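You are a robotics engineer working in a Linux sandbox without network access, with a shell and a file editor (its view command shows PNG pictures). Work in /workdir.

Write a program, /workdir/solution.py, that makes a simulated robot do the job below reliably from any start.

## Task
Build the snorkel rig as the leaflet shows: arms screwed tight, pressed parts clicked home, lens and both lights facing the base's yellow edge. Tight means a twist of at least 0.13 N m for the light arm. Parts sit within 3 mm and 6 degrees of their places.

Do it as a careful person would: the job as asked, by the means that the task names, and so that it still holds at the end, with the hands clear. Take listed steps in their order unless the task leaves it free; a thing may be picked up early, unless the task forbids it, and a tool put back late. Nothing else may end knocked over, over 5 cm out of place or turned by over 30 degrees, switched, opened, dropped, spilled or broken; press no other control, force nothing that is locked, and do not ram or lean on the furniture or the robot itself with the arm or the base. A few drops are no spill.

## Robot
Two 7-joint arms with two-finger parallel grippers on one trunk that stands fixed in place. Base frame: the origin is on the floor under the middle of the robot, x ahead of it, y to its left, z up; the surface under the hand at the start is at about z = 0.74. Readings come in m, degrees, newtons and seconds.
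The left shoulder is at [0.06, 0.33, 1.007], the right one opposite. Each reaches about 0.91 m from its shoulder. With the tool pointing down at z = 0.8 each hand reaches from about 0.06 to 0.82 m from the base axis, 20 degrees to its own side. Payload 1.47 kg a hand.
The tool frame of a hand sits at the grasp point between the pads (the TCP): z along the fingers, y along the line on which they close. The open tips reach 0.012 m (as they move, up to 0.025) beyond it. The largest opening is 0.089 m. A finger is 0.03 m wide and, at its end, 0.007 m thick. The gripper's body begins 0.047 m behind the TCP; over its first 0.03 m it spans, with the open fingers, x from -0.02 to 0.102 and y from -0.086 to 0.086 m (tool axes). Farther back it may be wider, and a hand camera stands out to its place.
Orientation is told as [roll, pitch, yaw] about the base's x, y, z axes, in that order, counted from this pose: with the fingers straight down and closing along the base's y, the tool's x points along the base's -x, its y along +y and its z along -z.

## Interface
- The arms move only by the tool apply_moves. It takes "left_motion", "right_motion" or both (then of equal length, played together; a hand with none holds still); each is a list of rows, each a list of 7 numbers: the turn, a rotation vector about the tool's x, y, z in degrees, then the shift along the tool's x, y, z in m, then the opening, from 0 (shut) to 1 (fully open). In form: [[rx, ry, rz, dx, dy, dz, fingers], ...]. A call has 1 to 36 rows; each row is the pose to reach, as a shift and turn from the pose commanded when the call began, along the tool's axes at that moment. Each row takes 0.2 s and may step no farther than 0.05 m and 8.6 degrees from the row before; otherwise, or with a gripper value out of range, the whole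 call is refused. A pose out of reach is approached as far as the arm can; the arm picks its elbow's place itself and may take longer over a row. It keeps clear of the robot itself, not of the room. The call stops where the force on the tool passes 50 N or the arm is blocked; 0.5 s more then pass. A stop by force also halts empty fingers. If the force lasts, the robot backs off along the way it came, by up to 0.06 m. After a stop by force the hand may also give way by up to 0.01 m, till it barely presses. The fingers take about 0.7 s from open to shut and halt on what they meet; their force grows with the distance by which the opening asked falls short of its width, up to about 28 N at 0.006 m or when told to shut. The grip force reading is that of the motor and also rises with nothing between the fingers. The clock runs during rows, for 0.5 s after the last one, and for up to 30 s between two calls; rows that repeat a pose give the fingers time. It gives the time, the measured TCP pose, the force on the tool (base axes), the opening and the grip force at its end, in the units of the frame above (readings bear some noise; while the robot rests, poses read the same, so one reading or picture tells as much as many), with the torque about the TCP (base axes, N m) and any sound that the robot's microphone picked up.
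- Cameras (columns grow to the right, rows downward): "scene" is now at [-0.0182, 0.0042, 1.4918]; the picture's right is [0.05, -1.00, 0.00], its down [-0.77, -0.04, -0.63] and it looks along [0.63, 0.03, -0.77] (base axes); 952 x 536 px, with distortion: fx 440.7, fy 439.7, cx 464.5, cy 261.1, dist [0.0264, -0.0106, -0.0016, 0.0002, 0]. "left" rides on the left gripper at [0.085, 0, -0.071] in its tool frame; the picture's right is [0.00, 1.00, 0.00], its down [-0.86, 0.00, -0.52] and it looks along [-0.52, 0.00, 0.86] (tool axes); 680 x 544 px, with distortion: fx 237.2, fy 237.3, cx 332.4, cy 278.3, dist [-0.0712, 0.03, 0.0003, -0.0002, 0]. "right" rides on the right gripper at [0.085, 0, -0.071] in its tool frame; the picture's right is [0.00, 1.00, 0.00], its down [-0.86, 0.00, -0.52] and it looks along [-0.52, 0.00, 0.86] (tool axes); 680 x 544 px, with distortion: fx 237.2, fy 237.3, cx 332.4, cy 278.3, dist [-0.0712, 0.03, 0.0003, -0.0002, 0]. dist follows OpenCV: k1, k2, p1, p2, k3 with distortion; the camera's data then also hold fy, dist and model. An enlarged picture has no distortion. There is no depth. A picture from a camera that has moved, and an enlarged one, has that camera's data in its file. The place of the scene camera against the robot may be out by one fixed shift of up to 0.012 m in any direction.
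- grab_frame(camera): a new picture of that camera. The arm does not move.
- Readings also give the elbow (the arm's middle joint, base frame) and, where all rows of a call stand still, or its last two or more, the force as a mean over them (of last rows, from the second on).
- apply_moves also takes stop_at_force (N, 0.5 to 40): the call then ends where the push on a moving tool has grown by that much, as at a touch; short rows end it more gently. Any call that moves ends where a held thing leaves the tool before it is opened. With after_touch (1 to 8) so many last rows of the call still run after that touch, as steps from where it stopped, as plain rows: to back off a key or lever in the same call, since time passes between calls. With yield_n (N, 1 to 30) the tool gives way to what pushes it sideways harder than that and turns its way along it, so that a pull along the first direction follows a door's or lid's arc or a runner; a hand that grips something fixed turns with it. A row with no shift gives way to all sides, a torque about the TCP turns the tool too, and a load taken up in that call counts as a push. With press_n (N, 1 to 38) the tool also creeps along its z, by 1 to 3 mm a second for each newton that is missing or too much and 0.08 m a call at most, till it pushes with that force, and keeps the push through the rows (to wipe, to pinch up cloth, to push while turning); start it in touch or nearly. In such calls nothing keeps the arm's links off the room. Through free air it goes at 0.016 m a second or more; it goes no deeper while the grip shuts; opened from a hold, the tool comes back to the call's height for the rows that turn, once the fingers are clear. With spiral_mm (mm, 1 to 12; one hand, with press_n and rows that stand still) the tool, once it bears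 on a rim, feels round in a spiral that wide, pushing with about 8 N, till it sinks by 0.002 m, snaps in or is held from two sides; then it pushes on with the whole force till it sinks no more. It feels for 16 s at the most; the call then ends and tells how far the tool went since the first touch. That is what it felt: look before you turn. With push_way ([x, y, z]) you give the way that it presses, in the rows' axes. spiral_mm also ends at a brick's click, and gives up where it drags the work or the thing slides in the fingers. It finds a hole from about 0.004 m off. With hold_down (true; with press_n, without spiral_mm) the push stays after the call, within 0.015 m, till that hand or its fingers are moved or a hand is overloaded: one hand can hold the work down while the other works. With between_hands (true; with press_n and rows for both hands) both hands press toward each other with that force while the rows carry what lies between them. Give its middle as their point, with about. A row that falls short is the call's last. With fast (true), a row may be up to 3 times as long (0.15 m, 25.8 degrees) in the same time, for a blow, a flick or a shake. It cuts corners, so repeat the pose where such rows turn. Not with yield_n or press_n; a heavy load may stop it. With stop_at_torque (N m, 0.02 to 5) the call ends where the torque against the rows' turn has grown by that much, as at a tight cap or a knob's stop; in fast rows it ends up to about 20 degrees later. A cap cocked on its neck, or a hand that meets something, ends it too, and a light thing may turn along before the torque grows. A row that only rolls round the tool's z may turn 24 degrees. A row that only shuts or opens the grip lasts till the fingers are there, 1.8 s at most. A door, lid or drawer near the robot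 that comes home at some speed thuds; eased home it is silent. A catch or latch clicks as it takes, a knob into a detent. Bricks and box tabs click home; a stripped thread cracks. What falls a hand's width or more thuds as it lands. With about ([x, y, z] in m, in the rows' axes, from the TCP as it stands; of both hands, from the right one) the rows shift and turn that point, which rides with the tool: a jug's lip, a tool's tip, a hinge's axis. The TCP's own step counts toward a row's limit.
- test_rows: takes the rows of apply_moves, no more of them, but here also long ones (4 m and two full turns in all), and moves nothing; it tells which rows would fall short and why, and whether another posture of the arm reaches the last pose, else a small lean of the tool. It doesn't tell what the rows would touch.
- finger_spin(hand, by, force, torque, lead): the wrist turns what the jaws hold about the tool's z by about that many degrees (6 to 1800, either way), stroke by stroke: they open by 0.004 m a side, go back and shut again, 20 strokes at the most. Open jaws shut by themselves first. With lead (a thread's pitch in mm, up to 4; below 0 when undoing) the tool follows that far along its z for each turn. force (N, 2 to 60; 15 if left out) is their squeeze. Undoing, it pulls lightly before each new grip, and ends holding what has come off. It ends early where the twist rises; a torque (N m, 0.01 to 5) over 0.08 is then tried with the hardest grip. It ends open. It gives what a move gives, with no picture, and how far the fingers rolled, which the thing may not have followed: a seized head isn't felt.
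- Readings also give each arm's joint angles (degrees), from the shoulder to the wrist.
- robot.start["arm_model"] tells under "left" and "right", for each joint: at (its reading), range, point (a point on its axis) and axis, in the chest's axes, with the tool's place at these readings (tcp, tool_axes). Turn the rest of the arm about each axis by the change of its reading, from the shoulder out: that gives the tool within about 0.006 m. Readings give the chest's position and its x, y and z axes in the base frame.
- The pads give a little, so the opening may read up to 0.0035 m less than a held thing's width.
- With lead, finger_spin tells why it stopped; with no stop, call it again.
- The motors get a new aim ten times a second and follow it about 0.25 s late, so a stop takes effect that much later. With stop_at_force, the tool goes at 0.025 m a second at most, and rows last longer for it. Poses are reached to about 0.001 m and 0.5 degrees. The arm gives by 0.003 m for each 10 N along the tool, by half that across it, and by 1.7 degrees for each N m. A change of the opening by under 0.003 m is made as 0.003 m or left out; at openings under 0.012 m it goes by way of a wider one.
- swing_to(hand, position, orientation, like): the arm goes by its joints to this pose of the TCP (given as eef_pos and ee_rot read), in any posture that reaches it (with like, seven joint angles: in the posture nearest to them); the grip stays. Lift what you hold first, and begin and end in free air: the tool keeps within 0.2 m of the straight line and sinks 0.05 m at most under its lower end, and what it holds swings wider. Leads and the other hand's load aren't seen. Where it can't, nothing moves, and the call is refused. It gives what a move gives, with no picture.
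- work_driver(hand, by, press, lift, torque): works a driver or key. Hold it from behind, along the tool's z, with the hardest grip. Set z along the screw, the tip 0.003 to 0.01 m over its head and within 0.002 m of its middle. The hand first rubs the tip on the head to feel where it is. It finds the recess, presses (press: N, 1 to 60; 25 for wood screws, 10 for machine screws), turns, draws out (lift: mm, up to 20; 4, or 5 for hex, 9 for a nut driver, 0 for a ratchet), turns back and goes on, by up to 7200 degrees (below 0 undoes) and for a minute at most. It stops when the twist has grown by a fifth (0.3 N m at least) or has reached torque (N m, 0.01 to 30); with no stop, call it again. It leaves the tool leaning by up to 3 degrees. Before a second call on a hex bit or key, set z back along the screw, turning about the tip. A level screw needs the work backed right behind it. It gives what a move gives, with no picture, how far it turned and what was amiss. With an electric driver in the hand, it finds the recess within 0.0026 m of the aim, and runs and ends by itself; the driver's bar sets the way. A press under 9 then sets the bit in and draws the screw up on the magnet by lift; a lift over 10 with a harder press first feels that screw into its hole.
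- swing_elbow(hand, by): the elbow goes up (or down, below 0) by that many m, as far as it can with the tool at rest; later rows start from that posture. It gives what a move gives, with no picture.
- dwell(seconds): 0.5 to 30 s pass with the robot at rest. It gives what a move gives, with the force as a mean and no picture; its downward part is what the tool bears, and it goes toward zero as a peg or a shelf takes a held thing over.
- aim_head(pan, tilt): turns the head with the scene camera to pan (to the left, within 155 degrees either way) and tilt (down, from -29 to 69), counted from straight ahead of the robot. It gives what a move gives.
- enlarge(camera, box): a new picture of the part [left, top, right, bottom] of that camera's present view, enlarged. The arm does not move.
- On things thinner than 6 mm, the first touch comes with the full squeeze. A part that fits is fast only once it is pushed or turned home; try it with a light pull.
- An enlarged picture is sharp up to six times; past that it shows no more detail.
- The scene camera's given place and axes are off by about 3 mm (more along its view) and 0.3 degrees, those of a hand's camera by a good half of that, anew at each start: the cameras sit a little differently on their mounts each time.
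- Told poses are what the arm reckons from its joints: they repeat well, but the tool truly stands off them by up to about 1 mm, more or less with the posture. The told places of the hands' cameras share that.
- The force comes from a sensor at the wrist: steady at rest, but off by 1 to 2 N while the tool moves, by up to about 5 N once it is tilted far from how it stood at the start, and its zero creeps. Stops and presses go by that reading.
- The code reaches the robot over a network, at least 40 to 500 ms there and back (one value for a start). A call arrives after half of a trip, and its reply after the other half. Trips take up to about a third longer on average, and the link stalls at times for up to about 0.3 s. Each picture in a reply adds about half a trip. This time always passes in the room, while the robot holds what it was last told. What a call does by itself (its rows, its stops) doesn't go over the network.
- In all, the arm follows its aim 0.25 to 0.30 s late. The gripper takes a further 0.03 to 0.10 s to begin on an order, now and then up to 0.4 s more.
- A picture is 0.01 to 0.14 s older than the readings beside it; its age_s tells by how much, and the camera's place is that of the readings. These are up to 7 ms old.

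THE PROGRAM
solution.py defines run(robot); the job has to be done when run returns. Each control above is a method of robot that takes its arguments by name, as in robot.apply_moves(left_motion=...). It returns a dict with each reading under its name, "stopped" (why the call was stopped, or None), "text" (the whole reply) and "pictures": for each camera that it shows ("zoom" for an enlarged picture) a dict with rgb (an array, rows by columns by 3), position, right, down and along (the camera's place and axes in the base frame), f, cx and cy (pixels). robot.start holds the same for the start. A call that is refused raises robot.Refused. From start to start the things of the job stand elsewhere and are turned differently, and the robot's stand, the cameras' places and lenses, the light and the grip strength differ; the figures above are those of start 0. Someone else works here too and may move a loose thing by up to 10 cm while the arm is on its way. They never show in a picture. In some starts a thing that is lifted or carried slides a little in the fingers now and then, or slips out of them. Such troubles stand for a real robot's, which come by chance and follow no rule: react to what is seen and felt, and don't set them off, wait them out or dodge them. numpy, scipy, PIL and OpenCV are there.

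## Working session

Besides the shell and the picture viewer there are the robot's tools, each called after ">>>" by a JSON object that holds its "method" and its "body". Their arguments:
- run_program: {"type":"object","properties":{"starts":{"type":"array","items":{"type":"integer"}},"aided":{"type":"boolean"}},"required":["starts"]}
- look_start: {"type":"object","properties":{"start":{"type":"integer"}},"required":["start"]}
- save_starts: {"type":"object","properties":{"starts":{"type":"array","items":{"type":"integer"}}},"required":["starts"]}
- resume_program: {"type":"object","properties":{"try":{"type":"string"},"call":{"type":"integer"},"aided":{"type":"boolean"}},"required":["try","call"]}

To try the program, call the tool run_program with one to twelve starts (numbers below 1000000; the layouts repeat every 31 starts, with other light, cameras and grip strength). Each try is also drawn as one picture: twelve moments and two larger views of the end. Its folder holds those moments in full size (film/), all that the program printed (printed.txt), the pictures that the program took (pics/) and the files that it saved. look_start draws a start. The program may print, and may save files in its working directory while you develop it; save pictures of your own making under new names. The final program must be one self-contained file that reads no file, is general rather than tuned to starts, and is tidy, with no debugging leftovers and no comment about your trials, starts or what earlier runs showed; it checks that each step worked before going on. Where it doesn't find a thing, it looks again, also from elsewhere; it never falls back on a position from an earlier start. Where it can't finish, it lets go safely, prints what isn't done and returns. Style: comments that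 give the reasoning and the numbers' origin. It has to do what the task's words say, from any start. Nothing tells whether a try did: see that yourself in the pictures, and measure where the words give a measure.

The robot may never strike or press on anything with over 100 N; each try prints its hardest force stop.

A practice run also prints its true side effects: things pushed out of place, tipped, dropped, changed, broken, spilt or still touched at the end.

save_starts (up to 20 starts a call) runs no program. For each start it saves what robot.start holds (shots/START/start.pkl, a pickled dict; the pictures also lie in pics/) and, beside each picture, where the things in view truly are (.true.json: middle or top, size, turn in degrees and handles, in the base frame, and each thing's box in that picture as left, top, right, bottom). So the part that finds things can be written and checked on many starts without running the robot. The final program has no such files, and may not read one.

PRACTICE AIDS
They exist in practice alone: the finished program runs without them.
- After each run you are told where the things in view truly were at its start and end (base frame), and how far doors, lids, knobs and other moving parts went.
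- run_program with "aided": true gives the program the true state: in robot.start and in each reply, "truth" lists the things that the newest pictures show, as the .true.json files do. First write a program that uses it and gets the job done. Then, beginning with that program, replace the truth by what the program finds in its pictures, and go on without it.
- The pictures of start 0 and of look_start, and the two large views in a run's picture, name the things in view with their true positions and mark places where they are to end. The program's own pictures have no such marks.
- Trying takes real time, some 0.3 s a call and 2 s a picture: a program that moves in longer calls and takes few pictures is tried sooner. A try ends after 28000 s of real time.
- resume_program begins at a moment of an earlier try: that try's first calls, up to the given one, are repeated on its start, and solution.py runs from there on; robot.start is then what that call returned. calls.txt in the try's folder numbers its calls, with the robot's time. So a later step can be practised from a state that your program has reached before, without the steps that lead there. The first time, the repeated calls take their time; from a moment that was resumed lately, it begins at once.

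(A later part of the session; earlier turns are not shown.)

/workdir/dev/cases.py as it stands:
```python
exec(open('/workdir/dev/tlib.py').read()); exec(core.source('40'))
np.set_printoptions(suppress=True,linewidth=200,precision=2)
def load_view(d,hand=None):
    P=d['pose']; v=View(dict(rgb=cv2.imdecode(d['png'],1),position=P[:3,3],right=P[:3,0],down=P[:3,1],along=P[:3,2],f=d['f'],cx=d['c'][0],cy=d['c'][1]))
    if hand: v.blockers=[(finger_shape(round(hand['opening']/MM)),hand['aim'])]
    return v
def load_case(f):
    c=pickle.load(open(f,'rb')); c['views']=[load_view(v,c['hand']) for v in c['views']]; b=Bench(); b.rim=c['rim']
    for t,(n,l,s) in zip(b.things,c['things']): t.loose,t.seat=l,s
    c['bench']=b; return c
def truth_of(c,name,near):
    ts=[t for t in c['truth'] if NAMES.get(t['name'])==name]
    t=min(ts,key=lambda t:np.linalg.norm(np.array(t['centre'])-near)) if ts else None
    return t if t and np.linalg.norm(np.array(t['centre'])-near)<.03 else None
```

```bash
cd /workdir; cat src/40_plan.py
```

```text
# ----------------------------------------------------------------------------------------------
# Planning: where a hand fits, by which way it gets there, and which grasps take a part home
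# ----------------------------------------------------------------------------------------------

STEEPEST = 56  # degrees of lean; beyond it the wrist comes down among the things on the table
STANDOFF = 0.06  # a hand looks at a part from this far back along its fingers
LIFT = 0.035  # clears the holders' pegs and slot, and the things' own neighbours
JAW_ROOM = 0.018  # the jaws open this much wider than a part to come over it
RELEASE = 0.009  # and this much to let it go
RELAY_COST = 4.0  # of putting a part down and taking it anew, on the scale of Hand.effort


def clearance(hand, T, width, cloud, load=None):
    """The least gap, up to 30 mm, between the cloud or the table and a hand at T with its load."""
    most = 0.03
    local = carry(inverse(T), cloud)
    near = local[(np.abs(local - (0.03, 0, -0.14)) < (0.125, 0.13, 0.2)).all(1)]
    gripper = gripper_shape(round(min(width, WIDEST) / MM))
    gaps = [gripper.gap(near).min(initial=most), carry(T, gripper.hull)[:, 2].min() - TABLE_Z]
    # The elbow rides above the line from the shoulder, so a 75 mm sleeve round that line holds the forearm.
    for wrist in hand.wrists(T):
        way, high = hand.shoulder - wrist, cloud[cloud[:, 2] > min(wrist[2], hand.shoulder[2]) - 0.11] - wrist
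        along = np.clip(high @ way / (way @ way), 0, 1)[:, None]
        gaps.append(np.linalg.norm(high - along * way, axis=1).min(initial=1.0) - 0.075)
    if load:
        shape, held = load
        local = carry(inverse(held), local)
        near = local[np.linalg.norm(local - shape.middle, axis=1) < shape.radius + most]
        gaps += [shape.gap(near).min(initial=most), carry(T @ held, shape.hull)[:, 2].min() - TABLE_Z]
    return min(gaps)


def backed(T, by):
    return T @ pose((0, 0, -by))


def find_way(hand, goal, cloud):
    """Poses, a row apart, that take a hand to the goal by the lowest way that leaves 20 mm of room.

    Failing that it is the roomiest way, and None if each would come within 4 mm of something.
    """
    start, width, load = hand.aim, hand.opening, hand.held and (hand.held.kind.rough, hand.hold)

    def via(T, z, other=None):
        place = T[:3, 3] if other is None else other
        T = pose((*place[:2], max(z, T[2, 3])), T[:3, :3])
        for _ in range(30):
            if np.isfinite(hand.effort(T, rolls=False)):
                break
            T = shifted(T, 0.01 * unit((hand.shoulder - T[:3, 3]) * (1, 1, 0)))
        return T

    def ways():
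        yield [goal]
        heights = np.arange(min(start[2, 3], goal[2, 3]) + 0.03, 1.2, 0.04)
        for z in heights:
            yield [via(start, z), goal]
            yield [via(goal, z), goal]
            yield [via(start, z), via(goal, z), goal]
        for z, x, y in itertools.product(heights[::2], (0.32, 0.45), (0.2, 0.4, 0.0)):
            yield [via(start, z), via(goal, z, (x, hand.side * y)), via(goal, z), goal]

    ends = [min(0.02, clearance(hand, T, width, cloud, load) - MM) for T in (start, goal)]
    best = (-np.inf, None)
    for corners in ways():
        worst = np.inf
        for T in hand.steps(corners, 0.015, 6.0):
            # Near either end there can be no more room than the end itself has.
            asked = min(0.02, *(room + 0.25 * distance(T, end) for room, end in zip(ends, (start, goal))))
            gap = clearance(hand, T, width, cloud, load) if np.isfinite(hand.effort(T, 0.004, False)) else -1
            worst = min(worst, gap - asked if gap > min(asked, 4 * MM) else -np.inf)
            if worst <= best[0]:
                break
        if worst > best[0]:
            best = (worst, corners)
        if worst >= 0:
            break
    return best[1] and hand.steps(best[1])


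class Route:
    """The cheapest chain of grasps that takes a part from where it is to one of its seats.

    Each link is one hand with one grasp. Between links the part rests on a free spot of the table,
    which lets it change hands, come into easy reach or be turned over by up to twice STEEPEST.
    All poses are first costed by reach alone; only those on the best chain are checked for room,
    and the chain is sought anew till all of it has been checked.

    It gives hand, grasp (the tool in the part's frame), width, start (the part's pose, spun to
    suit), end (where that grasp takes it) and final (whether that is a seat). Without a seat it
    ends on a free spot.
    """

    def __init__(self, bench, hands, thing, seat, holder=None, barred=()):
        kind = self.kind = thing.kind
        self.hands, self.seat, self.cloud = hands, seat, bench.cloud(thing)
        grasps = ([(inverse(holder.hold), holder.width, holder.firmness, 0)] if holder else []) + kind.grasps
        self.tools, self.widths, self.firmness, self.ranks = (np.array(column) for column in zip(*grasps))
        starts = [] if holder else [thing.pose @ same for same in kind.alike]
        seats = [seat.pose(bench) @ spin for spin in kind.spins] if seat else []
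        rests = [T for spot in bench.free_spots(thing) for T in kind.all_yaws(kind.stable, spot, TABLE_Z, 30)]
        groups = [[T @ spin for spin in kind.spins if abs((T @ spin)[2, 1]) < 0.1 or kind.period] for T in rests]
        self.poses = np.array([*starts, *seats, *itertools.chain(*groups)])
        self.first_seat, self.first_rest = len(starts), len(starts) + len(seats)
        self.node = np.repeat(np.arange(len(groups)), [len(group) for group in groups])
        self.cost = self.costs()
        self.checked = np.zeros(self.cost.shape, bool)
        for hand, T in barred:
            self.bar(hand, T)
        self.found = self.solve(holder)

    def costs(self):
        """cost[pose, hand, grasp] from lean, reach, the wrist's turn and the table alone."""
        cost = np.full((len(self.poses), len(self.hands), len(self.tools)), np.inf)
        p, g = np.nonzero(-self.poses[:, 2, :3] @ self.tools[:, :3, 2].T > np.cos(np.radians(STEEPEST)))
        tools = self.poses[p] @ self.tools[g]
        tips = tools[:, 2, 3] + tools[:, 2, 2] * tip_reach(self.widths[g])
        low = tips - 0.015 * np.abs(tools[:, 2, 0]) - (self.widths[g] / 2 + 0.012) * np.abs(tools[:, 2, 1])
        seated = (p >= self.first_seat) & (p < self.first_rest)
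        lean = np.degrees(np.arccos(np.clip(-tools[:, 2, 2], -1, 1)))
        easy = self.seat.lean if self.seat else 1
        # The hand's camera stands out so far that it is the first to meet the table on that side.
        low = np.minimum(low, tools[:, 2] @ (0.114, 0, -0.055, 1))
        # A shallow grip lets a part swivel; a leaning hand is worse at a seat than over the table.
        own = 0.008 / self.firmness[g] + 0.5 * self.ranks[g] + (lean / np.where(seated, easy, 45)) ** 2
        # A part that lies off the table rests on something, be it known or not; the tips keep to half its height.
        floors = np.array([carry(T, self.kind.shape.hull)[:, 2].min() for T in self.poses[:self.first_seat]] + [TABLE_Z])
        floor = (TABLE_Z + np.maximum(floors[np.minimum(p, self.first_seat)], TABLE_Z)) / 2
        own[(low < floor + 1.2 * MM) | seated & ((lean > 1.8 * easy + 3) | (self.firmness[g] < 5 * MM))] = np.inf
        raised = tools.copy()
        raised[:, 2, 3] += np.where(seated, self.seat.travel + 0.02 if self.seat else 0, LIFT)
        for h, hand in enumerate(self.hands):
            cost[p, h, g] = own + np.max([hand.effort(T) for T in (tools, raised, backed(tools, STANDOFF))], 0)
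        return cost

    def bar(self, hand, T):
        """Rules out tool poses close to one that failed."""
        tools = self.poses[:, None] @ self.tools
        close = (np.linalg.norm(tools[..., :3, 3] - T[:3, 3], axis=-1) < 0.03) \
            & ((tools[..., :3, :3] * T[:3, :3]).sum((-1, -2)) > 1 + 2 * np.cos(np.radians(22)))
        self.cost[:, self.hands.index(hand)][close] = np.inf

    def crowding(self, p, h, g):
        """What it costs that a hand has little room at this pose; infinite if it has none."""
        hand, part, width = self.hands[h], self.poses[p], self.widths[g]
        T = part @ self.tools[g]
        own = carry(part, self.kind.cloud)
        if clearance(hand, T, width + RELEASE, own) < 0.5 * MM:
            return np.inf
        if self.first_seat <= p < self.first_rest:
            tests = [(T, width), (T, width + RELEASE), (backed(T, 0.03), width + RELEASE),
                     (shifted(T, self.seat.travel / 2 * UP), width)]
            least, ample = 1.2 * MM, 1.2 * MM
        else:
            if p >= self.first_rest and self.kind.rough.gap(carry(inverse(part), self.cloud)).min() < 0.02:
                return np.inf
            tests = [(backed(T, by), width + JAW_ROOM) for by in (0, 0.025, STANDOFF)] + [(shifted(T, LIFT * UP), width)]
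            least, ample = 1.2 * MM, 8 * MM
        gap = np.inf
        for T, opening in tests:
            gap = min(gap, clearance(hand, T, opening, self.cloud))
            if gap < least:
                return np.inf
        return 1.5 * max(0.0, 1 - gap / ample)

    def chain(self, holder):
        """The best chain by the present costs, as (pose, hand, grasp) numbers for each taking and leaving."""
        starts, seats, rests = np.split(self.cost, [self.first_seat, self.first_rest])
        bounds = np.flatnonzero(np.diff(self.node, prepend=-1))
        nodes = np.minimum.reduceat(rests, bounds) if len(rests) else rests
        taking = starts.min(0, initial=np.inf)
        if holder:
            taking[self.hands.index(holder), 0] = 0.0
        # leaving[k]: the cost from holding the part in some grasp on, with k more rests on the way.
        leaving, onward = [seats.min(0, initial=np.inf)], [None]
        for k in range(4):
            onward.append(RELAY_COST + (nodes + leaving[k]).min((1, 2)) if self.seat or k else np.zeros(len(nodes)))
            leaving.append((nodes + onward[-1][:, None, None]).min(0, initial=np.inf))
            totals = [(taking + cost).min() for cost in leaving]
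            if min(totals) < RELAY_COST * (k + 2):
                break
        k = int(np.argmin(totals))
        if not np.isfinite(totals[k]):
            return None
        h, g = np.unravel_index((taking + leaving[k]).argmin(), taking.shape)
        links = [] if holder else [(starts[:, h, g].argmin(), h, g)]
        while k > 0:
            node = (nodes[:, h, g] + onward[k]).argmin()
            rows = self.first_rest + np.flatnonzero(self.node == node)
            links.append((rows[self.cost[rows, h, g].argmin()], h, g))
            k -= 1
            if not self.seat and k == 0:
                return links
            h, g = np.unravel_index((nodes[node] + leaving[k]).argmin(), taking.shape)
            links.append((rows[self.cost[rows, h, g].argmin()], h, g))
        return [*links, (self.first_seat + seats[:, h, g].argmin(), h, g)]

    def solve(self, holder):
        while links := self.chain(holder):
            unchecked = [link for link in links if not self.checked[link]]
            for link in unchecked:
                self.cost[link] += self.crowding(*link)
                self.checked[link] = True
            if not unchecked:
                p, h, g = links[0 if holder else 1]
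                self.hand, self.grasp = self.hands[h], self.tools[g]
                self.width, self.firm = self.widths[g], self.firmness[g]
                self.start, self.end, self.final = self.poses[links[0][0]], self.poses[p], p < self.first_rest
                return True
        return False
```

```bash
cd /workdir; sed -n 262,318p src/50_work.py; cat src/28_bench.py
```

```text
    def take(self, thing, route):
        """Shuts the route's hand on a loose thing; tells whether it did, or has first to plan anew."""
        hand, kind = route.hand, thing.kind
        # How an askew thing lies takes two views to tell, and its grasp's own view may be a poor one.
        if not thing.views and self.bench.rested(thing, thing.pose) is None:
            points = carry(thing.pose, kind.rough.hull)
            if looker := self.hover(points, hands=[hand]) or self.hover(points):
                self.inspect(looker, thing)
                return False
        thing.lay(route.start, thing.views)
        planned = route.start @ route.grasp
        if not self.travel(hand, backed(planned, STANDOFF), planned, route.width + JAW_ROOM):
            return False
        self.inspect(hand, thing)
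        grasp = thing.pose @ route.grasp
        if distance(grasp, planned) > 0.008 or angle_between(grasp, planned) > 6:
            return False
        hand.move(backed(grasp, 0.04))
        hand.unloaded = hand.force
        try:
            if hand.grope(0.0375 * grasp[:3, 2], 0.004):
                self.barred.append((hand, grasp))
                raise Trouble(f"the hand met something over the {kind.name}")
            self.inspect(hand, thing, 0.008)
            if distance(thing.pose @ route.grasp, grasp) > 0.005 or angle_between(thing.pose @ route.grasp, grasp) > 8:
                raise Trouble(f"the {kind.name} has moved")
            grasp = thing.pose @ route.grasp
            hand.play([*hand.steps([grasp]), grasp])
            if hand.load()[2] > 3:
                hand.bear(0)
            hand.set_opening(0)
            if abs(hand.opening - route.width) > min(0.005, route.width / 2):
                hand.set_opening(route.width + JAW_ROOM)
                thing.views = []
                raise Trouble(f"the jaws missed the {kind.name}")
        except Trouble:
            hand.move(backed(hand.aim, STANDOFF), metres=0.02)
            raise
        hand.held, hand.hold = thing, inverse(hand.aim) @ thing.pose
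        hand.width, hand.firmness = route.width, route.firm
        thing.lay(None)
        return True

    def lift(self, hand, least):
        """Draws the held part straight up, by least or till it is clear of all else.

        No part weighs 2 N, so with 4 N something hangs on it: then it goes back and is let go.
        """
        thing, start, cloud = hand.held, hand.aim, self.bench.cloud()
        for height in np.arange(least, least + 0.125, 0.01):
            if thing.kind.rough.gap(carry(inverse(shifted(start, height * UP) @ hand.hold), cloud)).min() > 3 * MM:
                break
        for _ in range(5):
            touched = hand.feel((start[2, 3] + height - hand.aim[2, 3]) * UP, 0.005, 4.5)
            if not touched and hand.load()[2] > -4:
                return
# ----------------------------------------------------------------------------------------------
# What is known of the table and the things on it
# ----------------------------------------------------------------------------------------------

FOUND, SURE = 0.5, 0.65  # scores: a wrong thing or pose stays under the first, a right one mostly passes the second
FURNITURE = ("leaflet", "board", "stand", "rest")
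ON_TABLE, ASKEW = stiffness((0.3, 0.3, 5), (6, 6, 0.3)), stiffness(8, (6, 6, 0.3))
CLOSE_FLAT, CLOSE_ASKEW = stiffness((0.3, 0.3, 5), (6, 6, 0.5)), stiffness(8, 7)
RIG_ON_TABLE = stiffness((0.1, 0.1, 1.5), (3, 3, 0.5))

# Rounds of a search: the score that counts, how many of the usual, fallen and tumbled ways of lying
# are tried, at how many patches of the thing's colour, and how far round each (in the thing's radii).
FROM_AFAR = ((0.7, 1, 5, 0.6), (0.6, 1, 5, 0.6), (0.6, 2, 5, 0.6), (FOUND, 2, 5, 0.6), (FOUND, 1, 5, 1.0))
FROM_NEAR = ((0.75, 2, 3, 0.9), (FOUND, 3, 2, 0.9))


def lowered(kind, T, eye, floor=TABLE_Z):
    """T slid along the line of sight, which a picture tells least about, till the thing touches a level floor."""
    way = eye - carry(T, kind.shape.middle)
    return shifted(T, way / way[2] * (floor - carry(T, kind.shape.hull)[:, 2].min()))


class Thing:
    """A thing of the kit: loose at a pose, mounted at a seat (a pose on the base), or neither:
    then it is in a hand or not found."""

    def __init__(self, kind, base=None):
        self.kind, self.base = kind, base
        self.loose = self.seat = None
        self.views = []  # finders of the hands' cameras, since it came to lie where it is
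        self.last = None  # its likeliest pose while it is lost

    @property
    def pose(self):
        if self.seat is None:
            return self.loose
        return None if self.base.pose is None else self.base.pose @ self.seat

    @property
    def body(self):
        return self.kind.shape, self.pose

    @property
    def middle(self):
        return carry(self.pose, self.kind.shape.middle)

    def lay(self, T, views=()):
        self.loose, self.views = T, list(views)
        if T is not None:
            self.last = None

    def lose(self, last):
        self.loose, self.views, self.last = None, [], last


class Bench:
    def __init__(self):
        self.base = Thing(KINDS["base"])
        self.things = [self.base] + [Thing(kind, self.base) for kind in KINDS.values() if kind.name != "base"
                                     for _ in range(kind.count)]
        self.rim = None
        self.covered = np.zeros((0, 3))  # points of the table that the head doesn't see bare
        self.strays = []  # point clouds of what the head sees there and can't name
        self.mistaken = []  # (kind, place) of finds that a close look didn't bear out

    def all(self, *names):
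        return [thing for thing in self.things if thing.kind.name in names]

    def placed(self, *without):
        return [thing for thing in self.things if thing.pose is not None and thing not in without]

    def missing(self):
        return [thing for thing in self.things
                if thing.loose is None and thing.seat is None and thing.kind.name not in FURNITURE]

    def bodies(self, *without):
        return [thing.body for thing in self.placed(*without)]

    def riders(self, thing, T):
        """The mounted parts that come along if this thing is at T: none but for the base."""
        return [(other.kind.shape, T @ other.seat) for other in self.things
                if other.seat is not None and thing is self.base]

    def inland(self, points):
        """How far inside the table's rim each point lies."""
        return np.array([cv2.pointPolygonTest(self.rim, (float(p[0]), float(p[1])), True) for p in points])

    def rested(self, thing, T, eye=None):
        """T set exactly as the thing has to rest there, or None if it may be leaning on something.

        Clear of all else it lies on the table in one of its few ways. Among other things only standing
        upright is sure: on the table or a holder, or at any height in a seat of the rig.
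        """
        kind, floor = thing.kind, TABLE_Z
        points, middle = carry(T, kind.rough.hull), carry(T, kind.shape.middle)
        if all(shape.gap(carry(inverse(P), points)).min() > 8 * MM for shape, P in self.bodies(thing)):
            down = T[:3, :3] @ kind.downs[(kind.downs @ T[2, :3]).argmin()]
            flat = pose(middle, resting(down) @ T[:3, :3]) @ pose(-kind.shape.middle)
            return lowered(kind, flat, middle + UP if eye is None else eye) if down[2] < np.cos(np.radians(160)) else None
        for name, height in (("stand", 6), ("board", 12), ("base", 10)):
            holder, = self.all(name)
            if holder is not thing and holder.pose is not None:
                if holder.kind.shape.gap(carry(inverse(holder.pose), [[*T[:2, 3], TABLE_Z + 5 * MM]])) < 0:
                    floor = max(TABLE_Z + height * MM, T[2, 3] if name == "base" else 0)
        return upright(*T[:2, 3], floor, yaw_of(T)) if lean_of(T) < 3 and abs(T[2, 3] - floor) < 3 * MM else None

    def cloud(self, *without):
        """Points on all that a hand could hit, the wall behind the table included."""
        ends = self.rim[np.argsort(self.rim[:, 0])[2:]]
        wall = [(*xy, z) for xy in np.linspace(*ends, 40) for z in np.arange(TABLE_Z, 1.3, 0.04)]
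        lost = [carry(thing.last, thing.kind.cloud) for thing in self.missing() if thing.last is not None]
        known = [carry(thing.pose, thing.kind.cloud) for thing in self.placed(*without)]
        return np.vstack([wall, *known, *lost, *self.strays])

    def free_spots(self, *without, count=6):
        """Places with room to put a part down, seen to be bare, near the robot where both hands get at them."""
        spots = level_grid((0.3, 0.62), (-0.5, 0.5), 0.02).reshape(-1, 3)
        room = np.minimum(cKDTree(self.cloud(*without)[:, :2]).query(spots[:, :2])[0], self.inland(spots))
        unsure = cKDTree(self.covered).query(spots)[0] < 0.05
        merit = np.minimum(room, 0.11) - 0.15 * np.hypot(spots[:, 0] - 0.4, 0.5 * spots[:, 1]) - 0.1 * unsure
        merit[room < 0.05] = -np.inf
        picks = []
        while len(picks) < count and np.isfinite(merit.max()):
            picks.append(spots[merit.argmax()])
            merit[np.linalg.norm(spots - picks[-1], axis=1) < 0.1] = -np.inf
        return picks

    def find_table(self, finder):
        """Takes the table's rim, and the leaflet from the wide patch of table that it hides."""
        grid = level_grid((0.1, 1.25), (-0.85, 0.85), 5 * MM)

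        def largest(mask, rows, columns):
            mask = cv2.morphologyEx(mask.astype(np.uint8), cv2.MORPH_OPEN, np.ones((rows, columns), np.uint8))
            _, labels, stats, _ = cv2.connectedComponentsWithStats(mask, connectivity=4)
            return labels == 1 + stats[1:, 4].argmax() if len(stats) > 1 else mask > 0
        top = largest(finder.bare(grid), 5, 5)
        self.rim = cv2.boxPoints(cv2.minAreaRect(grid[top][:, :2].astype(np.float32)))
        within = (self.inland(grid.reshape(-1, 3)) > 0.02).reshape(top.shape)
        patch = grid[largest(within & ~top, 9, 61)]
        if len(patch):
            leaflet, = self.all("leaflet")
            kind, foot = leaflet.kind, patch[patch[:, 0] < patch[:, 0].min() + 0.05]
            T = pose((foot[:, 0].min(), foot[:, 1].mean(), TABLE_Z), turn(UP, -90) @ kind.usual[0])
            fits = [fit([finder.view], [(kind.shape, shifted(T, by))], stiffness((1, 1, 5), (20, 20, 1)), 0.012)[0]
                    for by in level_grid((-0.18, 0.1), (-0.06, 0.061), 0.015, 0).reshape(-1, 3)]
            leaflet.lay(max(fits, key=lambda P: finder.rating(kind, P, [])))

    def review(self, finder):
        """Notes where the table is bare; gives the loose things that the view no longer shows at their places."""
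        grid = level_grid((0.24, 0.7), (-0.58, 0.58), 5 * MM)
        self.covered = grid[cv2.dilate(finder.bare(grid).astype(np.uint8), np.ones((2, 2))) == 0]

        def gone(thing):
            others = self.bodies(thing)
            T, _ = fit([finder.view], [thing.body], stiffness(1, 3), 3 * MM, others)
            score, in_sight = finder.score(thing.kind, T, others)
            return in_sight > 0.3 and (score < 0.45 or distance(T, thing.pose) > 0.008)
        return [thing for thing in self.placed(*self.all("leaflet")) if thing.seat is None and gone(thing)]

    def check_heading(self, view):
        """Work on the rig can turn it about a post, and from an arm's top a hand doesn't see that.

        The head's word on it is good to half a degree. A right fit meets over 55 % of the edges, a wrong one fewer.
        """
        base = self.base
        others = [thing.body for thing in self.placed(base) if thing.seat is None]

        def fitted(degrees, x):
            T = base.pose @ pose((x, 0, 0), turn(UP, degrees)) @ pose((-x, 0, 0))
            return fit([view], [(base.kind.shape, T), *self.riders(base, T)], RIG_ON_TABLE, 4 * MM, others)
        best = fitted(0, 0)
        if best[1] < 0.55:
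            turned = max(itertools.starmap(fitted, itertools.product((-8, -5, -2, 2, 5, 8), (-0.1, 0, 0.1))), key=second)
            best = turned if turned[1] > best[1] + 0.08 else best
        if best[1] > 0.45 and angle_between(best[0], base.pose) > 1:
            base.lay(best[0])

    def settled(self, kind, T, eye):
        """T slid along the line of sight till the thing rests on the table, the base or a wooden holder."""
        if kind.name in FURNITURE or kind.name == "base" or kind.raised and lean_of(T) < 20:
            return T
        holders = [thing.body for thing in self.all("board", "stand", "rest", "base") if thing.pose is not None]
        for height in range(17):
            T = lowered(kind, T, eye, TABLE_Z + height * MM)
            if all(shape.gap(carry(inverse(P) @ T, kind.rough.hull)).min() > -1.5 * MM for shape, P in holders):
                break
        return T

    def clashes(self, kind, T):
        """Whether a part at this pose would sit deep inside another. Holders don't count: heights are found later."""
        points, middle = carry(T, kind.rough.patches[:, :3]), carry(T, kind.shape.middle)
        return kind.colour != "wood" and any(
            thing.kind is kind and np.linalg.norm(thing.middle - middle) < 0.02
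            or (thing.kind.shape.gap(carry(inverse(thing.pose), points)) < 0).mean() > 0.04
            for thing in self.placed() if thing.kind.colour != "wood")

    def seek(self, finder, things, rounds):
        """Seeks these things anew. The surest finds are taken first, as they explain rival patches away.

        What isn't found stays where it was believed to be: an obstacle, and a place to look at closely.
        From afar it takes a good score to overrule what a hand's camera has seen.
        """
        believed, tried, eye = {thing: (thing.loose, thing.views) for thing in things}, {}, finder.view.eye
        for thing in things:
            thing.lay(None)
        for (least, ways, seeds, width), thing in itertools.product(rounds, things):
            if thing.loose is not None:
                continue
            kind, known = thing.kind, self.bodies()
            best = (max(least, 0.75) if believed[thing][1] and rounds is FROM_AFAR else least, None)
            rivals, last = finder.rivals(kind, known), believed[thing][0] if thing.last is None else thing.last
            wrong = [place for other, place in self.mistaken if other is kind and rounds is FROM_AFAR]
            for way, place in itertools.product(range(ways), finder.seeds(kind, rivals, self.rim)[:seeds]):
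                key = (kind.name, way, width, *np.round(place[:2] / 0.01))
                if key not in tried:
                    rotations = (kind.usual, kind.fallen, kind.tumbled)[way]
                    poses = kind.all_yaws(rotations, place, TABLE_Z + kind.raised * (way == 0), 15 * (way == 2))
                    spread = ASKEW if way or kind.askew else ON_TABLE
                    tried[key] = [fit([finder.view], [(kind.shape, self.settled(kind, T, eye))], spread, 5 * MM, known)[0]
                                  for T in finder.search(kind, poses, max(0.02, width * kind.shape.radius), rivals)]
                for T in tried[key]:
                    # A thing seldom tips over unless it was dropped, and seldom gets much over 10 cm away.
                    doubt = way * (0.12 if thing.last is None and rounds is FROM_AFAR else 0.03)
                    doubt += 0 if last is None else 0.3 * max(0.0, distance(T, last) - 0.12)
                    rating = finder.rating(kind, T, known + self.riders(thing, T), rivals) - doubt
                    fresh = all(np.linalg.norm(carry(T, kind.shape.middle) - place) > 0.015 for place in wrong)
                    if rating > best[0] and fresh and not self.clashes(kind, T):
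                        best = (rating, T)
                if best[0] > 0.8:
                    break
            thing.lay(best[1])
        for thing, (T, views) in believed.items():
            if thing.loose is not None:
                thing.lay(self.settled(thing.kind, thing.loose, eye))
            elif T is not None and not (thing.kind.count > 1 and self.clashes(thing.kind, T)):
                thing.lay(T, views)

    def pin_down(self, finder, thing, radius):
        """Takes a loose thing's exact pose from a close view, about radius from where it was; gives its score."""
        kind, before, others = thing.kind, thing.pose, self.bodies(thing)
        sure = 0.85 if kind.askew else SURE  # a light's barrel fits however it is rolled

        def fitted(T, views, spread=CLOSE_ASKEW):
            T, _ = fit([each.view for each in views], [(kind.shape, T)], spread, 5 * MM, others)
            ratings = [each.rating(kind, T, others) for each in views]
            return min(ratings[0], np.mean(ratings)), T, views

        def flat(starts, views):
            poses = [P for P in (self.rested(thing, T, finder.view.eye) for T in starts) if P is not None]
            return max((fitted(P, views, CLOSE_FLAT) for P in poses), key=first, default=(-1, before, []))

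        def climbed(starts, views):
            """A free fit can bend to the picture's errors, so it has to be clearly better than a flat one.
            Edges pull only from a few mm away, so it is also begun tipped to each side."""
            level = flat(starts, views)
            if level[0] > sure:
                return level
            best = max((fitted(T, views) for T in starts), key=first)
            tip = np.clip(6 * MM / kind.shape.radius, 0.06, 0.2)
            for _ in range(3):
                about = carry(best[1], kind.shape.middle)
                tipped = max((fitted(nudged(best[1], np.r_[way * tip, 0, 0, 0], about), views)
                              for way in (X, -X, Y, -Y)), key=first)
                if tipped[0] < best[0] + 0.01:
                    break
                best = tipped
            level = max(level, flat([best[1]], views), key=first)
            return level if level[0] > best[0] - 0.08 else best

        @functools.cache
        def nearby():
            poses = kind.all_yaws([before[:3, :3], *(kind.usual if kind.askew else [])], carry(before, kind.shape.middle),
                                  carry(before, kind.shape.hull)[:, 2].min())
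            return [before, *finder.search(kind, poses, radius, finder.rivals(kind, others))]

        @functools.cache
        def otherwise():
            self.seek(finder, [thing], FROM_NEAR)
            return [before if thing.pose is None else thing.pose]

        def sought(views):
            best = climbed([before], views) if len(views) > 1 else (-1, before, [])
            for starts in (nearby, otherwise):
                if best[0] < sure:
                    found = climbed(starts(), views)
                    best = found if found[0] > best[0] + 0.08 else best
            return best

        # Earlier views tell what one alone can't, but count only as long as the thing hasn't moved.
        score, T, views = sought([finder, *thing.views[:2]])
        if score < FOUND and len(views) > 1:
            score, T, views = sought([finder])
        for flipped in [T @ flip for flip in kind.flips]:
            if fitted(flipped, views)[0] > score and (found := climbed([flipped], views))[0] > score + 0.03:
                score, T, views = found
        thing.lay(kind.nearest_alike(T, before), views)
        return score
```

```bash
cd /workdir; cat dev/t_why.py; cat dev/t_route.py; cat dev/trace.py; cat dev/ed.py; cat dev/mk
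```

```text
# why no route: t_why.py RUN CASE KIND SEATINDEX
exec(open('/workdir/dev/cases.py').read())
import collections
class Fake:
    def __init__(s,d): s.start=d
r=Fake(pickle.load(open('shots/0/start.pkl','rb'))); hands=[Hand(r,'left'),Hand(r,'right')]
_ch=Route.chain
def ch(s,*a): s.links=_ch(s,*a); return s.links
Route.chain=ch
def setup(run,n,si):
    c=load_case(glob.glob(f'runs/{run}/cases/{n:03d}_*')[0]); b=c['bench']; seats=leaflet_seats()
    for s in seats:
        for t in b.things:
            if t.seat is not None and t.kind is s.kind and distance(t.seat,s.place)<.01: s.thing=t
    seat=seats[si]
    if 'index' in c and c['tag'].startswith('in_'): b.things[c['index']].lay(c['T'])
    return c,b,seat
def show(R):
    return ' '.join(f"{hands[h].name[0]}{lean_of(R.poses[p]@R.tools[g]@pose(rotation=HANGING)):.0f}({R.cost[p,h,g]:.1f})"+(f'd{1e3*R.firmness[g]:.0f}w{R.widths[g]*1e3:.0f}' if i%2==0 else '|') for i,(p,h,g) in enumerate(R.links)) if R.found else 'NONE'
def why(b,th,seat):
    t0=time.time(); R=Route(b,hands,th,seat); print(th.kind.name,(th.pose[:3,3]*1e3).round(1),f'{time.time()-t0:.1f}s',show(R))
    c0=R.costs()[:R.first_seat]; print(' finite by reach',np.isfinite(c0).sum((0,2)))
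    rows=[]
    for p,h,g in zip(*np.nonzero(np.isfinite(c0))):
        hand,part,w=hands[h],R.poses[p],R.widths[g]; T=part@R.tools[g]
        own=clearance(hand,T,w+RELEASE,carry(part,R.kind.cloud))
        gaps=[clearance(hand,T2,o,R.cloud) for T2,o in [(backed(T,by),w+JAW_ROOM) for by in (0,.025,STANDOFF)]+[(shifted(T,LIFT*UP),w)]]
        y,l=yaw_and_lean(T); rows.append((min(own+.7e-3,*gaps),h,round(w*1e3),round(R.firmness[g]*1e3),round(y),l.round(),round(own*1e3,1),(np.array(gaps)*1e3).round(1),c0[p,h,g].round(1)))
    for row in sorted(rows,key=lambda r:-r[0])[:12]: print('  ',*row[1:])
    return R
if __name__=='__main__':
    c,b,seat=setup(sys.argv[1],int(sys.argv[2]),int(sys.argv[3]))
    for th in b.all(seat.kind.name):
        if th.loose is not None: R=why(b,th,seat)
def culprit(b,th,hand,T,w):
    out=[]
    for t in b.placed(th):
        g=clearance(hand,T,w,carry(t.pose,t.kind.cloud))
        if g<.003:
            loc=carry(inverse(T),carry(t.pose,t.kind.cloud)); gg=gripper_shape(round(w*1e3)).gap(loc); out.append((t.kind.name,round(g*1e3),'hand' if gg.min()<g+1e-6 else 'forearm',(loc[gg.argmin()]*1e3).round() if gg.min()<g+1e-6 else ''))
    return out
if __name__=='__main__':
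    print({t.kind.name:(t.middle*1e3).round().tolist() for t in b.placed() if t.seat is None})
    c0=R.costs()[:R.first_seat]; seen=set()
    for p,h,g in zip(*np.nonzero(np.isfinite(c0))):
        T=R.poses[p]@R.tools[g]; y,l=yaw_and_lean(T); key=(h,round(y),*l.round(),round(R.widths[g]*1e3))
        if key not in seen: seen.add(key); print(key,culprit(b,th if th.loose is not None else [t for t in b.all(seat.kind.name) if t.loose is not None][-1],hands[h],T,R.widths[g]+JAW_ROOM))
exec(open('/workdir/dev/cases.py').read())
class Fake:
    def __init__(s,d): s.start=d
r=Fake(pickle.load(open('shots/0/start.pkl','rb'))); hands=[Hand(r,'left'),Hand(r,'right')]
_ch=Route.chain
def ch(s,*a): s.links=_ch(s,*a); return s.links
Route.chain=ch
b=load_case(f'runs/{sys.argv[1]}/cases/001_survey.pkl')['bench']; done=set(); rng=np.random.default_rng(int(sys.argv[2])); only=sys.argv[3:]
for seat in leaflet_seats():
    th=[t for t in b.all(seat.kind.name) if t.seat is None][0]; k=th.kind; th.loose=None
    if k.name not in done and (not only or k.name in only):
        done.add(k.name); spots=b.free_spots(count=12)
        for R0 in k.usual[:3]+k.fallen:
            out=[]
            for spot in (spots[0],spots[-1]):
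                th.lay(k.lying(turn(UP,rng.uniform(0,360))@R0,*spot)); t0=time.time(); R=Route(b,hands,th,seat)
                out.append(f'{time.time()-t0:4.1f}s '+(' '.join(f"{hands[h].name[0]}{lean_of(R.poses[p]@R.tools[g]@pose(rotation=HANGING)):.0f}"+(f'd{1e3*R.firmness[g]:.0f}w{R.widths[g]*1e3:.0f}' if i%2==0 else '|') for i,(p,h,g) in enumerate(R.links)) if R.found else 'NONE'))
            print(f'{k.name:9s}',(-R0[2]).round(1),' ;; '.join(out),flush=True)
    th.loose=None; th.seat=seat.place; seat.thing=th
# ---- dev tracing (never part of the final file)
import pickle as _pk, time as _tm, traceback as _tb, os as _os
from PIL import Image as _Im, ImageDraw as _Dr
_LOG=open('log.txt','w'); _S=dict(t=0,n=0,calls=0,b=None,v=0); _os.makedirs('ov',exist_ok=True); _os.makedirs('cases',exist_ok=True)
np.set_printoptions(suppress=True,linewidth=250)
def say(*a): print(f"[{_S['t']:.0f}s c{_S['calls']}]",*a,file=_LOG,flush=True)
def mm(v): return np.round(np.asarray(v)*1e3,1)
def fp(T): return 'None' if T is None else f"{mm(T[:3,3])}y{yaw_of(T):.1f}l{lean_of(T):.1f}"
def ft(T): y,l=yaw_and_lean(T); return f"{mm(T[:3,3]).round().astype(int)}y{y:.0f}l{np.round(l).astype(int)}"
def fd(A,B,about=None): d=offset_from(A,B,B[:3,3] if about is None else about); return f"d{mm(d[3:])}r{np.degrees(d[:3]).round(1)}"
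_NAMES={'rig base':'base','white dive camera':'camera','anti-fog cartridge':'cartridge','dive filter':'filter','bridge bar':'bar','blue grip':'grip','orange float':'float','dive housing':'housing','housing lid':'lid','bubble level':'level','light arm':'arm','dive light':'light'}
class _Robot:
    def __init__(s,r): s._r=r
    def __getattr__(s,k):
        f=getattr(s._r,k)
        if k in('start','Refused'): return f
        def g(**kw):
            _S['calls']+=1
            try: r=f(**kw)
            except s._r.Refused as x: say('REFUSED',k,str(x)[:200]); raise
            _S['text']=r.get('text',''); _S['t']=r.get('clock',_S['t']) or _S['t']
            if 'truth' in r: _S['truth']=r['truth']
            if k in('apply_moves','finger_spin','swing_to','dwell'):
                h=kw.get('hand') or ('left' if 'left_motion' in kw else 'right'); o={a:b for a,b in kw.items() if not a.endswith('_motion') and a not in('position','orientation','like','hand','push_way','stop_at_force')}
                extra={a:b for a,b in r.items() if not a.startswith(('left','right','chest','head','truth','pictures','text','clock','stopped'))}
                st=r['stopped']; st='FORCE' if st and 'as much as was asked' in st and k=='apply_moves' else st
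                if o or (st and st!='FORCE') or extra or k=='finger_spin' or _S.get('tool') is not None:
                    at=fd(pose(r[h+'_eef_pos'],_S['tool'][:3,:3]),_S['tool']).split('r')[0] if _S.get('tool') is not None else mm(r[h+'_eef_pos'])
                    say(f"   {k[:5]} {h[0]} {o or ''} {at} F{r[h+'_wrist_force']} Tz{r[h+'_wrist_torque'][2]} w{r[h+'_opening']*1e3:.1f} {st or ''} {extra or ''}")
            return r
        return g
def _draw(view,things,tag,zone=None):
    im=_Im.fromarray((view.rgb*1.4).clip(0,255).astype('uint8')); d=_Dr.Draw(im)
    for i,(s,T) in enumerate(things):
        p,a,w,o=view.edges_of(s,T,[*things[:i],*things[i+1:]])
        for (u,v),oo in zip(view.project(p),o): d.rectangle([u,v,u+1,v+1] if view.size[0]<900 else [u,v,u,v],fill=(0,255,255) if oo.any() else (255,0,255))
    _S['n']+=1; d.text((4,16),f"{_S['n']} {tag}",fill=(255,255,0)); im.save(f"ov/{_S['n']:03d}_{tag}.jpg",quality=88); return f"#{_S['n']}"
def _pv(v): return dict(png=cv2.imencode('.png',v.rgb)[1],pose=v.pose,f=v.focal[1],c=v.centre)
def _case(tag,b,hand,views,**k):
    _pk.dump(dict(tag=tag,views=[_pv(v) for v in views],things=[(t.kind.name,t.loose,t.seat) for t in b.things],rim=b.rim,truth=_S.get('truth',[]),
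        hand=hand and dict(name=hand.name,aim=hand.aim,pose=hand.pose,opening=hand.opening,hold=hand.hold,held=hand.held and b.things.index(hand.held),width=hand.width,rgb=hand.camera.table_rgb,on_tool=hand.camera.on_tool),**k),open(f"cases/{_S['n']:03d}_{tag}.pkl",'wb'))
def _wrap(cls,name,before=None,after=None):
    if not hasattr(cls,name): return
    f=getattr(cls,name)
    def g(self,*a,**k):
        c=before(self,*a) if before else None; err=r=None
        try: r=f(self,*a,**k); return r
        except Trouble as e: err=e; raise
        except Exception as e:
            if name in('fill','set_up','park'): say('EXC',_tb.format_exc()[-700:]); print('EXC',repr(e)[:100])
            err=e; raise
        finally:
            try: after and after(self,c,r,err,*a)
            except Exception: say('trace error',_tb.format_exc()[-300:])
    setattr(cls,name,g)
def _truth_err(kind,T):
    c=[t for t in _S.get('truth',[]) if _NAMES.get(t['name'])==kind.name]
    if not c or T is None: return ''
    h=carry(T,kind.shape.hull); m=(h.min(0)+h.max(0))/2 if _S.get('bbox') else carry(T,kind.shape.middle); t=min(c,key=lambda t:np.linalg.norm(m-t['centre']))
    return f"err{mm(m-t['centre'])}"+(f"y{wrapped(yaw_of(T)-t['yaw'],kind.period):.0f}" if kind.period and t['tilt']<20 else '')+f"t{t['tilt']}/{lean_of(T):.0f}" if np.linalg.norm(m-t['centre'])<.04 else ''
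_sc=Finder.score
def _score(s,kind,T,*a):
    r=_sc(s,kind,T,*a); _S['sc'].append((r[0],T,s.view,r[1])); return r
Finder.score=_score; _S['sc']=[]
_fit=fit
def fit(views,things,known,reach=3*MM,others=(),prior=None,zone=None):
    r=_fit(views,things,known,reach,others,prior,zone); _S['fit']=(views,things,prior,r); _S['mets'].append(r[1]); return r
_S['mets']=[]
def _reset(x=None): _S['sc']=[]; _S['mets']=[]; return x
def _a_pin(s,c,r,e,finder,thing,radius):
    k,T=thing.kind,thing.pose; h=_S['hand']
    say('LOW inspect' if r<.62 else 'inspect',k.name,h.name[0],fp(T) if radius>.02 else '',fd(T,c,carry(c,k.shape.middle)),round(r,2),f'n{len(thing.views)}',_truth_err(k,T),_draw(finder.view,[(k.shape,T)],'in_'+k.name))
    _case('in_'+k.name,s,h,[finder.view],index=s.things.index(thing),before=c,T=T)
def _a_hold(s,c,r,e,hand,*a):
    k=hand.held.kind; T=hand.aim@hand.hold; sc=[x[0] for x in _S['sc']]; vs=_S['fit'][0]
    say('SLID hold' if r else 'hold',k.name,f'w{hand.opening*1e3:.1f}',fd(hand.hold,c,np.array([0,0,.019])),np.round([sc[0],max(sc[1:])] if len(sc)>1 else sc,2),_truth_err(k,T),e or '',_draw(vs[0],[(k.shape,T)],'hold_'+k.name))
    _case('hold_'+k.name,s.bench,hand,vs,before=c)
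def _a_rig(s,c,r,e,vs,others):
    b=s.bench; m=_S['mets']; say('LOW rig' if max(m)<.5 else 'rig',fd(b.base.pose,c),f'met{max(m):.2f}/{len(m)}',_truth_err(b.base.kind,b.base.pose),e or '',_draw(vs[0],[b.base.body,*b.riders(b.base,b.base.pose),*others],'rig')); _S['wide']=vs
def _a_sight(s,c,r,e,hand,seat):
    if e: return
    vs,th,nom,(T,met)=_S['fit']; rc=seat.receiver.thing if seat.receiver else s.bench.base
    say('LOW mouth' if met<.45 else 'mouth',rc.kind.name,fd(T,nom,seat.zone(s.bench)[0].mean(0)),f'met{met:.2f}',*[_draw(v,[(rc.kind.shape,T),(hand.held.kind.shape,hand.aim@hand.hold)]+s.bench.bodies(rc),'mouth_'+seat.kind.name) for v in vs])
    _case('sight_'+seat.kind.name,s.bench,hand,_S['wide'],zone=seat.zone(s.bench),receiver=s.bench.things.index(rc))
def _a_verify(s,c,r,e,hand,thing,seat,felt=False):
    k=thing.kind; sc,T,v,ins=_S['sc'][0]; vs=_S['fit'][0]
    if len(vs)>1: say('LOW second look',np.round([x[0] for x in _S['sc']],2),_draw(vs[0],[(k.shape,T)],'ver2_'+k.name))
    if thing.loose is not None: T=thing.loose
    say('verify' if seat.thing and sc>.5 else 'LOW verify',k.name,'seated' if seat.thing else 'loose' if thing.loose is not None else 'absent',fd(inverse(s.bench.base.pose)@T,seat.place,carry(seat.place,k.shape.middle)),np.round([sc,max(x[0] for x in _S['sc']),ins],2),_truth_err(k,T),e or '',_draw(v,[(k.shape,T)],'ver_'+k.name))
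    _case('ver_'+k.name,s.bench,hand,[v],index=s.bench.things.index(thing),T=T)
def _a_route(s,c,r,e,bench,hands,thing,seat,holder=None,*a):
    L=_S.get('links')
    if holder and s.found and len(L)==1: return
    say('route' if s.found and len(L)==2 and seat else 'ROUTE',thing.kind.name,'held' if holder else '',f'{_tm.process_time()-c:.1f}s',' '.join(f"{hands[h].name[0]}{lean_of(s.poses[p]@s.tools[g]@pose(rotation=HANGING)):.0f}({s.cost[p,h,g]:.1f})d{1e3*s.firmness[g]:.0f}w{s.widths[g]*1e3:.0f}" for p,h,g in L) if s.found else 'NONE')
def _a_seek(s,c,r,e,finder,things,rounds):
    if not things or _S.get('pin'): return
    out=[]
    for t,b in zip(things,c[1]):
        sc=finder.rating(t.kind,t.pose,s.bodies(t)) if t.pose is not None else 0
        if len(things)<8 or sc<.65: out.append(f"{t.kind.name}:{sc:.2f}"+('' if len(things)>=8 or t.pose is None else ' kept' if t.pose is b else f' {fp(t.pose)}'+('' if b is None else f' moved{distance(b,t.pose)*1e3:.0f}')+' '+_truth_err(t.kind,t.pose)))
    say('SEEK','far' if rounds is FROM_AFAR else 'near',f'{_tm.process_time()-c[0]:.0f}s',*out,_draw(finder.view,s.bodies(),'survey'))
    _case('survey',s,None,[finder.view],missing=[s.things.index(t) for t in things])
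def _tool(T): _S['tool']=T
def _set(k,v): _S[k]=v
_wrap(Builder,'study',lambda s,t:say('STUDY',t.kind.name))
_wrap(Builder,'note_strays',None,lambda s,*a:s.bench.strays and say('strays',[(len(p),mm(p.mean(0)).round().tolist()) for p in s.bench.strays[:5]]))
_wrap(Builder,'examine',lambda s,h,*a:_set('hand',h))
_wrap(Bench,'pin_down',lambda s,f,t,*a:(_set('pin',1),_reset(t.pose))[1],lambda *a:(_set('pin',0),_a_pin(*a)))
_wrap(Builder,'measure_hold',lambda s,h,*a:_reset(h.hold),_a_hold)
_wrap(Builder,'locate_rig',lambda s,*a:_reset(s.bench.base.pose),_a_rig)
_wrap(Builder,'sight',None,_a_sight)
_wrap(Builder,'verify',lambda *a:_reset(),_a_verify)
_wrap(Builder,'drive',lambda s,h,seat,level:_tool(pose((*h.aim[:2,3],level),h.aim[:3,:3])),lambda s,c,r,e,*a:(_tool(None),r is False and say('STUCK')))
_wrap(Builder,'let_go',lambda *a:_tool(None))
_wrap(Builder,'hunt',lambda s,t,*a:say('HUNT',t.kind.name))
_wrap(Builder,'fill',lambda s,seat:say('=====',seat.kind.name,mm(seat.place[:3,3]),f'cpu{_tm.process_time():.0f}'),lambda s,c,r,e,seat:(_tool(None),e and say('TROUBLE',e)))
_wrap(Builder,'travel',lambda s,*a:_S['t'],lambda s,c,r,e,h,goal,*a:say('go' if r else 'NOGO',h.name[0],ft(goal),f"{_S['t']-c:.0f}s",'' if r else f"q{h.joints.round().astype(int)} at {ft(h.pose)} {e or ''}"))
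_wrap(Hand,'reaches',None,lambda s,c,r,e,*a:r or say('UNREACH',_S.get('text','')[:300]))
_wrap(Hand,'follow',None,lambda s,c,r,e,poses:r is False and say('SHORT',s.name[0],ft(s.pose),'for',ft(poses[-1]),s.joints.round().astype(int)))
_wrap(Hand,'swing_home',lambda s:(s.joints,_S['t']),lambda s,c,r,e:say('swing',s.name[0],c[0].round().astype(int),s.joints.round().astype(int),f"{_S['t']-c[1]:.0f}s",e or ''))
_wrap(Builder,'set_up',None,lambda s,c,r,e:say('set up',e or '',f"met{max(_S['mets'][-81:]):.2f}",*[t.kind.name+_truth_err(t.kind,t.pose)[3:].split(']')[0] for t in s.bench.placed() if _truth_err(t.kind,t.pose)]))
_wrap(Route,'chain',None,lambda s,c,r,e,*a:_set('links',r))
_wrap(Route,'__init__',lambda *a:_tm.process_time(),_a_route)
_wrap(Bench,'seek',lambda s,f,things,*a:(_tm.process_time(),[t.pose for t in things]),_a_seek)
_wrap(HandCamera,'calibrate',lambda s:s.on_tool,lambda s,c,r,e,*a:say('mount',s.name,fd(s.on_tool,c),round(r,2)))
def _fk(m,q):
    T=pose((0,0,1.007)); pts=[]
    for p,ax,at,a in zip(np.array(m['point']),np.array(m['axis']),m['at'],q):
        pts.append(carry(T,p)); R=turn(ax,a-at); T=T@pose(p-R@p,R)
    return np.array(pts)
def _near(s,c,r,e,*a):
    b=_S['b']
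    if b is None or b.bench.rim is None or b.bench.base.pose is None or distance(s.pose,s.home)<.03: return
    P=_fk(b.robot.start['arm_model'][s.name] if 'arm_model' in b.robot.start else None,s.joints); W=P[4]; miss=np.linalg.norm(s.wrists(s.pose)-W,axis=1).min()
    cl=b.bench.cloud(); way=P[3]-W; t=np.clip((cl-W)@way/(way@way),0,1)[:,None]; gap=np.linalg.norm(cl-W-t*way,axis=1).min()
    key=(round(miss*100),round(gap*100))
    if (miss>.03 or gap<.078) and key!=_S.get('key'): _S['key']=key; say('NEAR',s.name[0],f'wrist off {miss*1e3:.0f} gap {gap*1e3:.0f}',ft(s.pose),s.joints.round().astype(int))
_wrap(Hand,'follow',None,_near)
_wrap(Builder,'build',lambda s:_set('b',s))
_wrap(Builder,'park',None,None)
_run=run
def run(robot):
    try: _run(_Robot(robot))
    except Exception: say('EXC',_tb.format_exc()); print('EXC',_tb.format_exc()[-200:])
    say('END',f'cpu{_tm.process_time():.0f}')
_wrap(Bench,'check_heading',lambda s,*a:_reset(s.base.pose),lambda s,c,r,e,*a:(s.base.pose is not c or len(_S['mets'])>1) and say('HEADING',fd(s.base.pose,c),np.round([_S['mets'][0],max(_S['mets'])],2),_truth_err(s.base.kind,s.base.pose)))
_wrap(Builder,'peck',lambda *a:say('PECK'))
def sub(f,*pairs):
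    f='/workdir/'+f; s=open(f).read()
    for a,b in zip(pairs[::2],pairs[1::2]):
        assert s.count(a)==1,(f,a,s.count(a)); s=s.replace(a,b)
    open(f,'w').write(s)
def between(f,a,b,new):
    """replace from a up to (not including) b"""
    f='/workdir/'+f; s=open(f).read(); assert s.count(a)==1,(a,s.count(a)); i=s.index(a); j=s.index(b,i+1) if b else len(s)
    open(f,'w').write(s[:i]+new+s[j:])
#!/bin/bash
cd /workdir && python3 dev/mkexp.py 99 "$@" dev/trace.py && python3 dev/names.py
```

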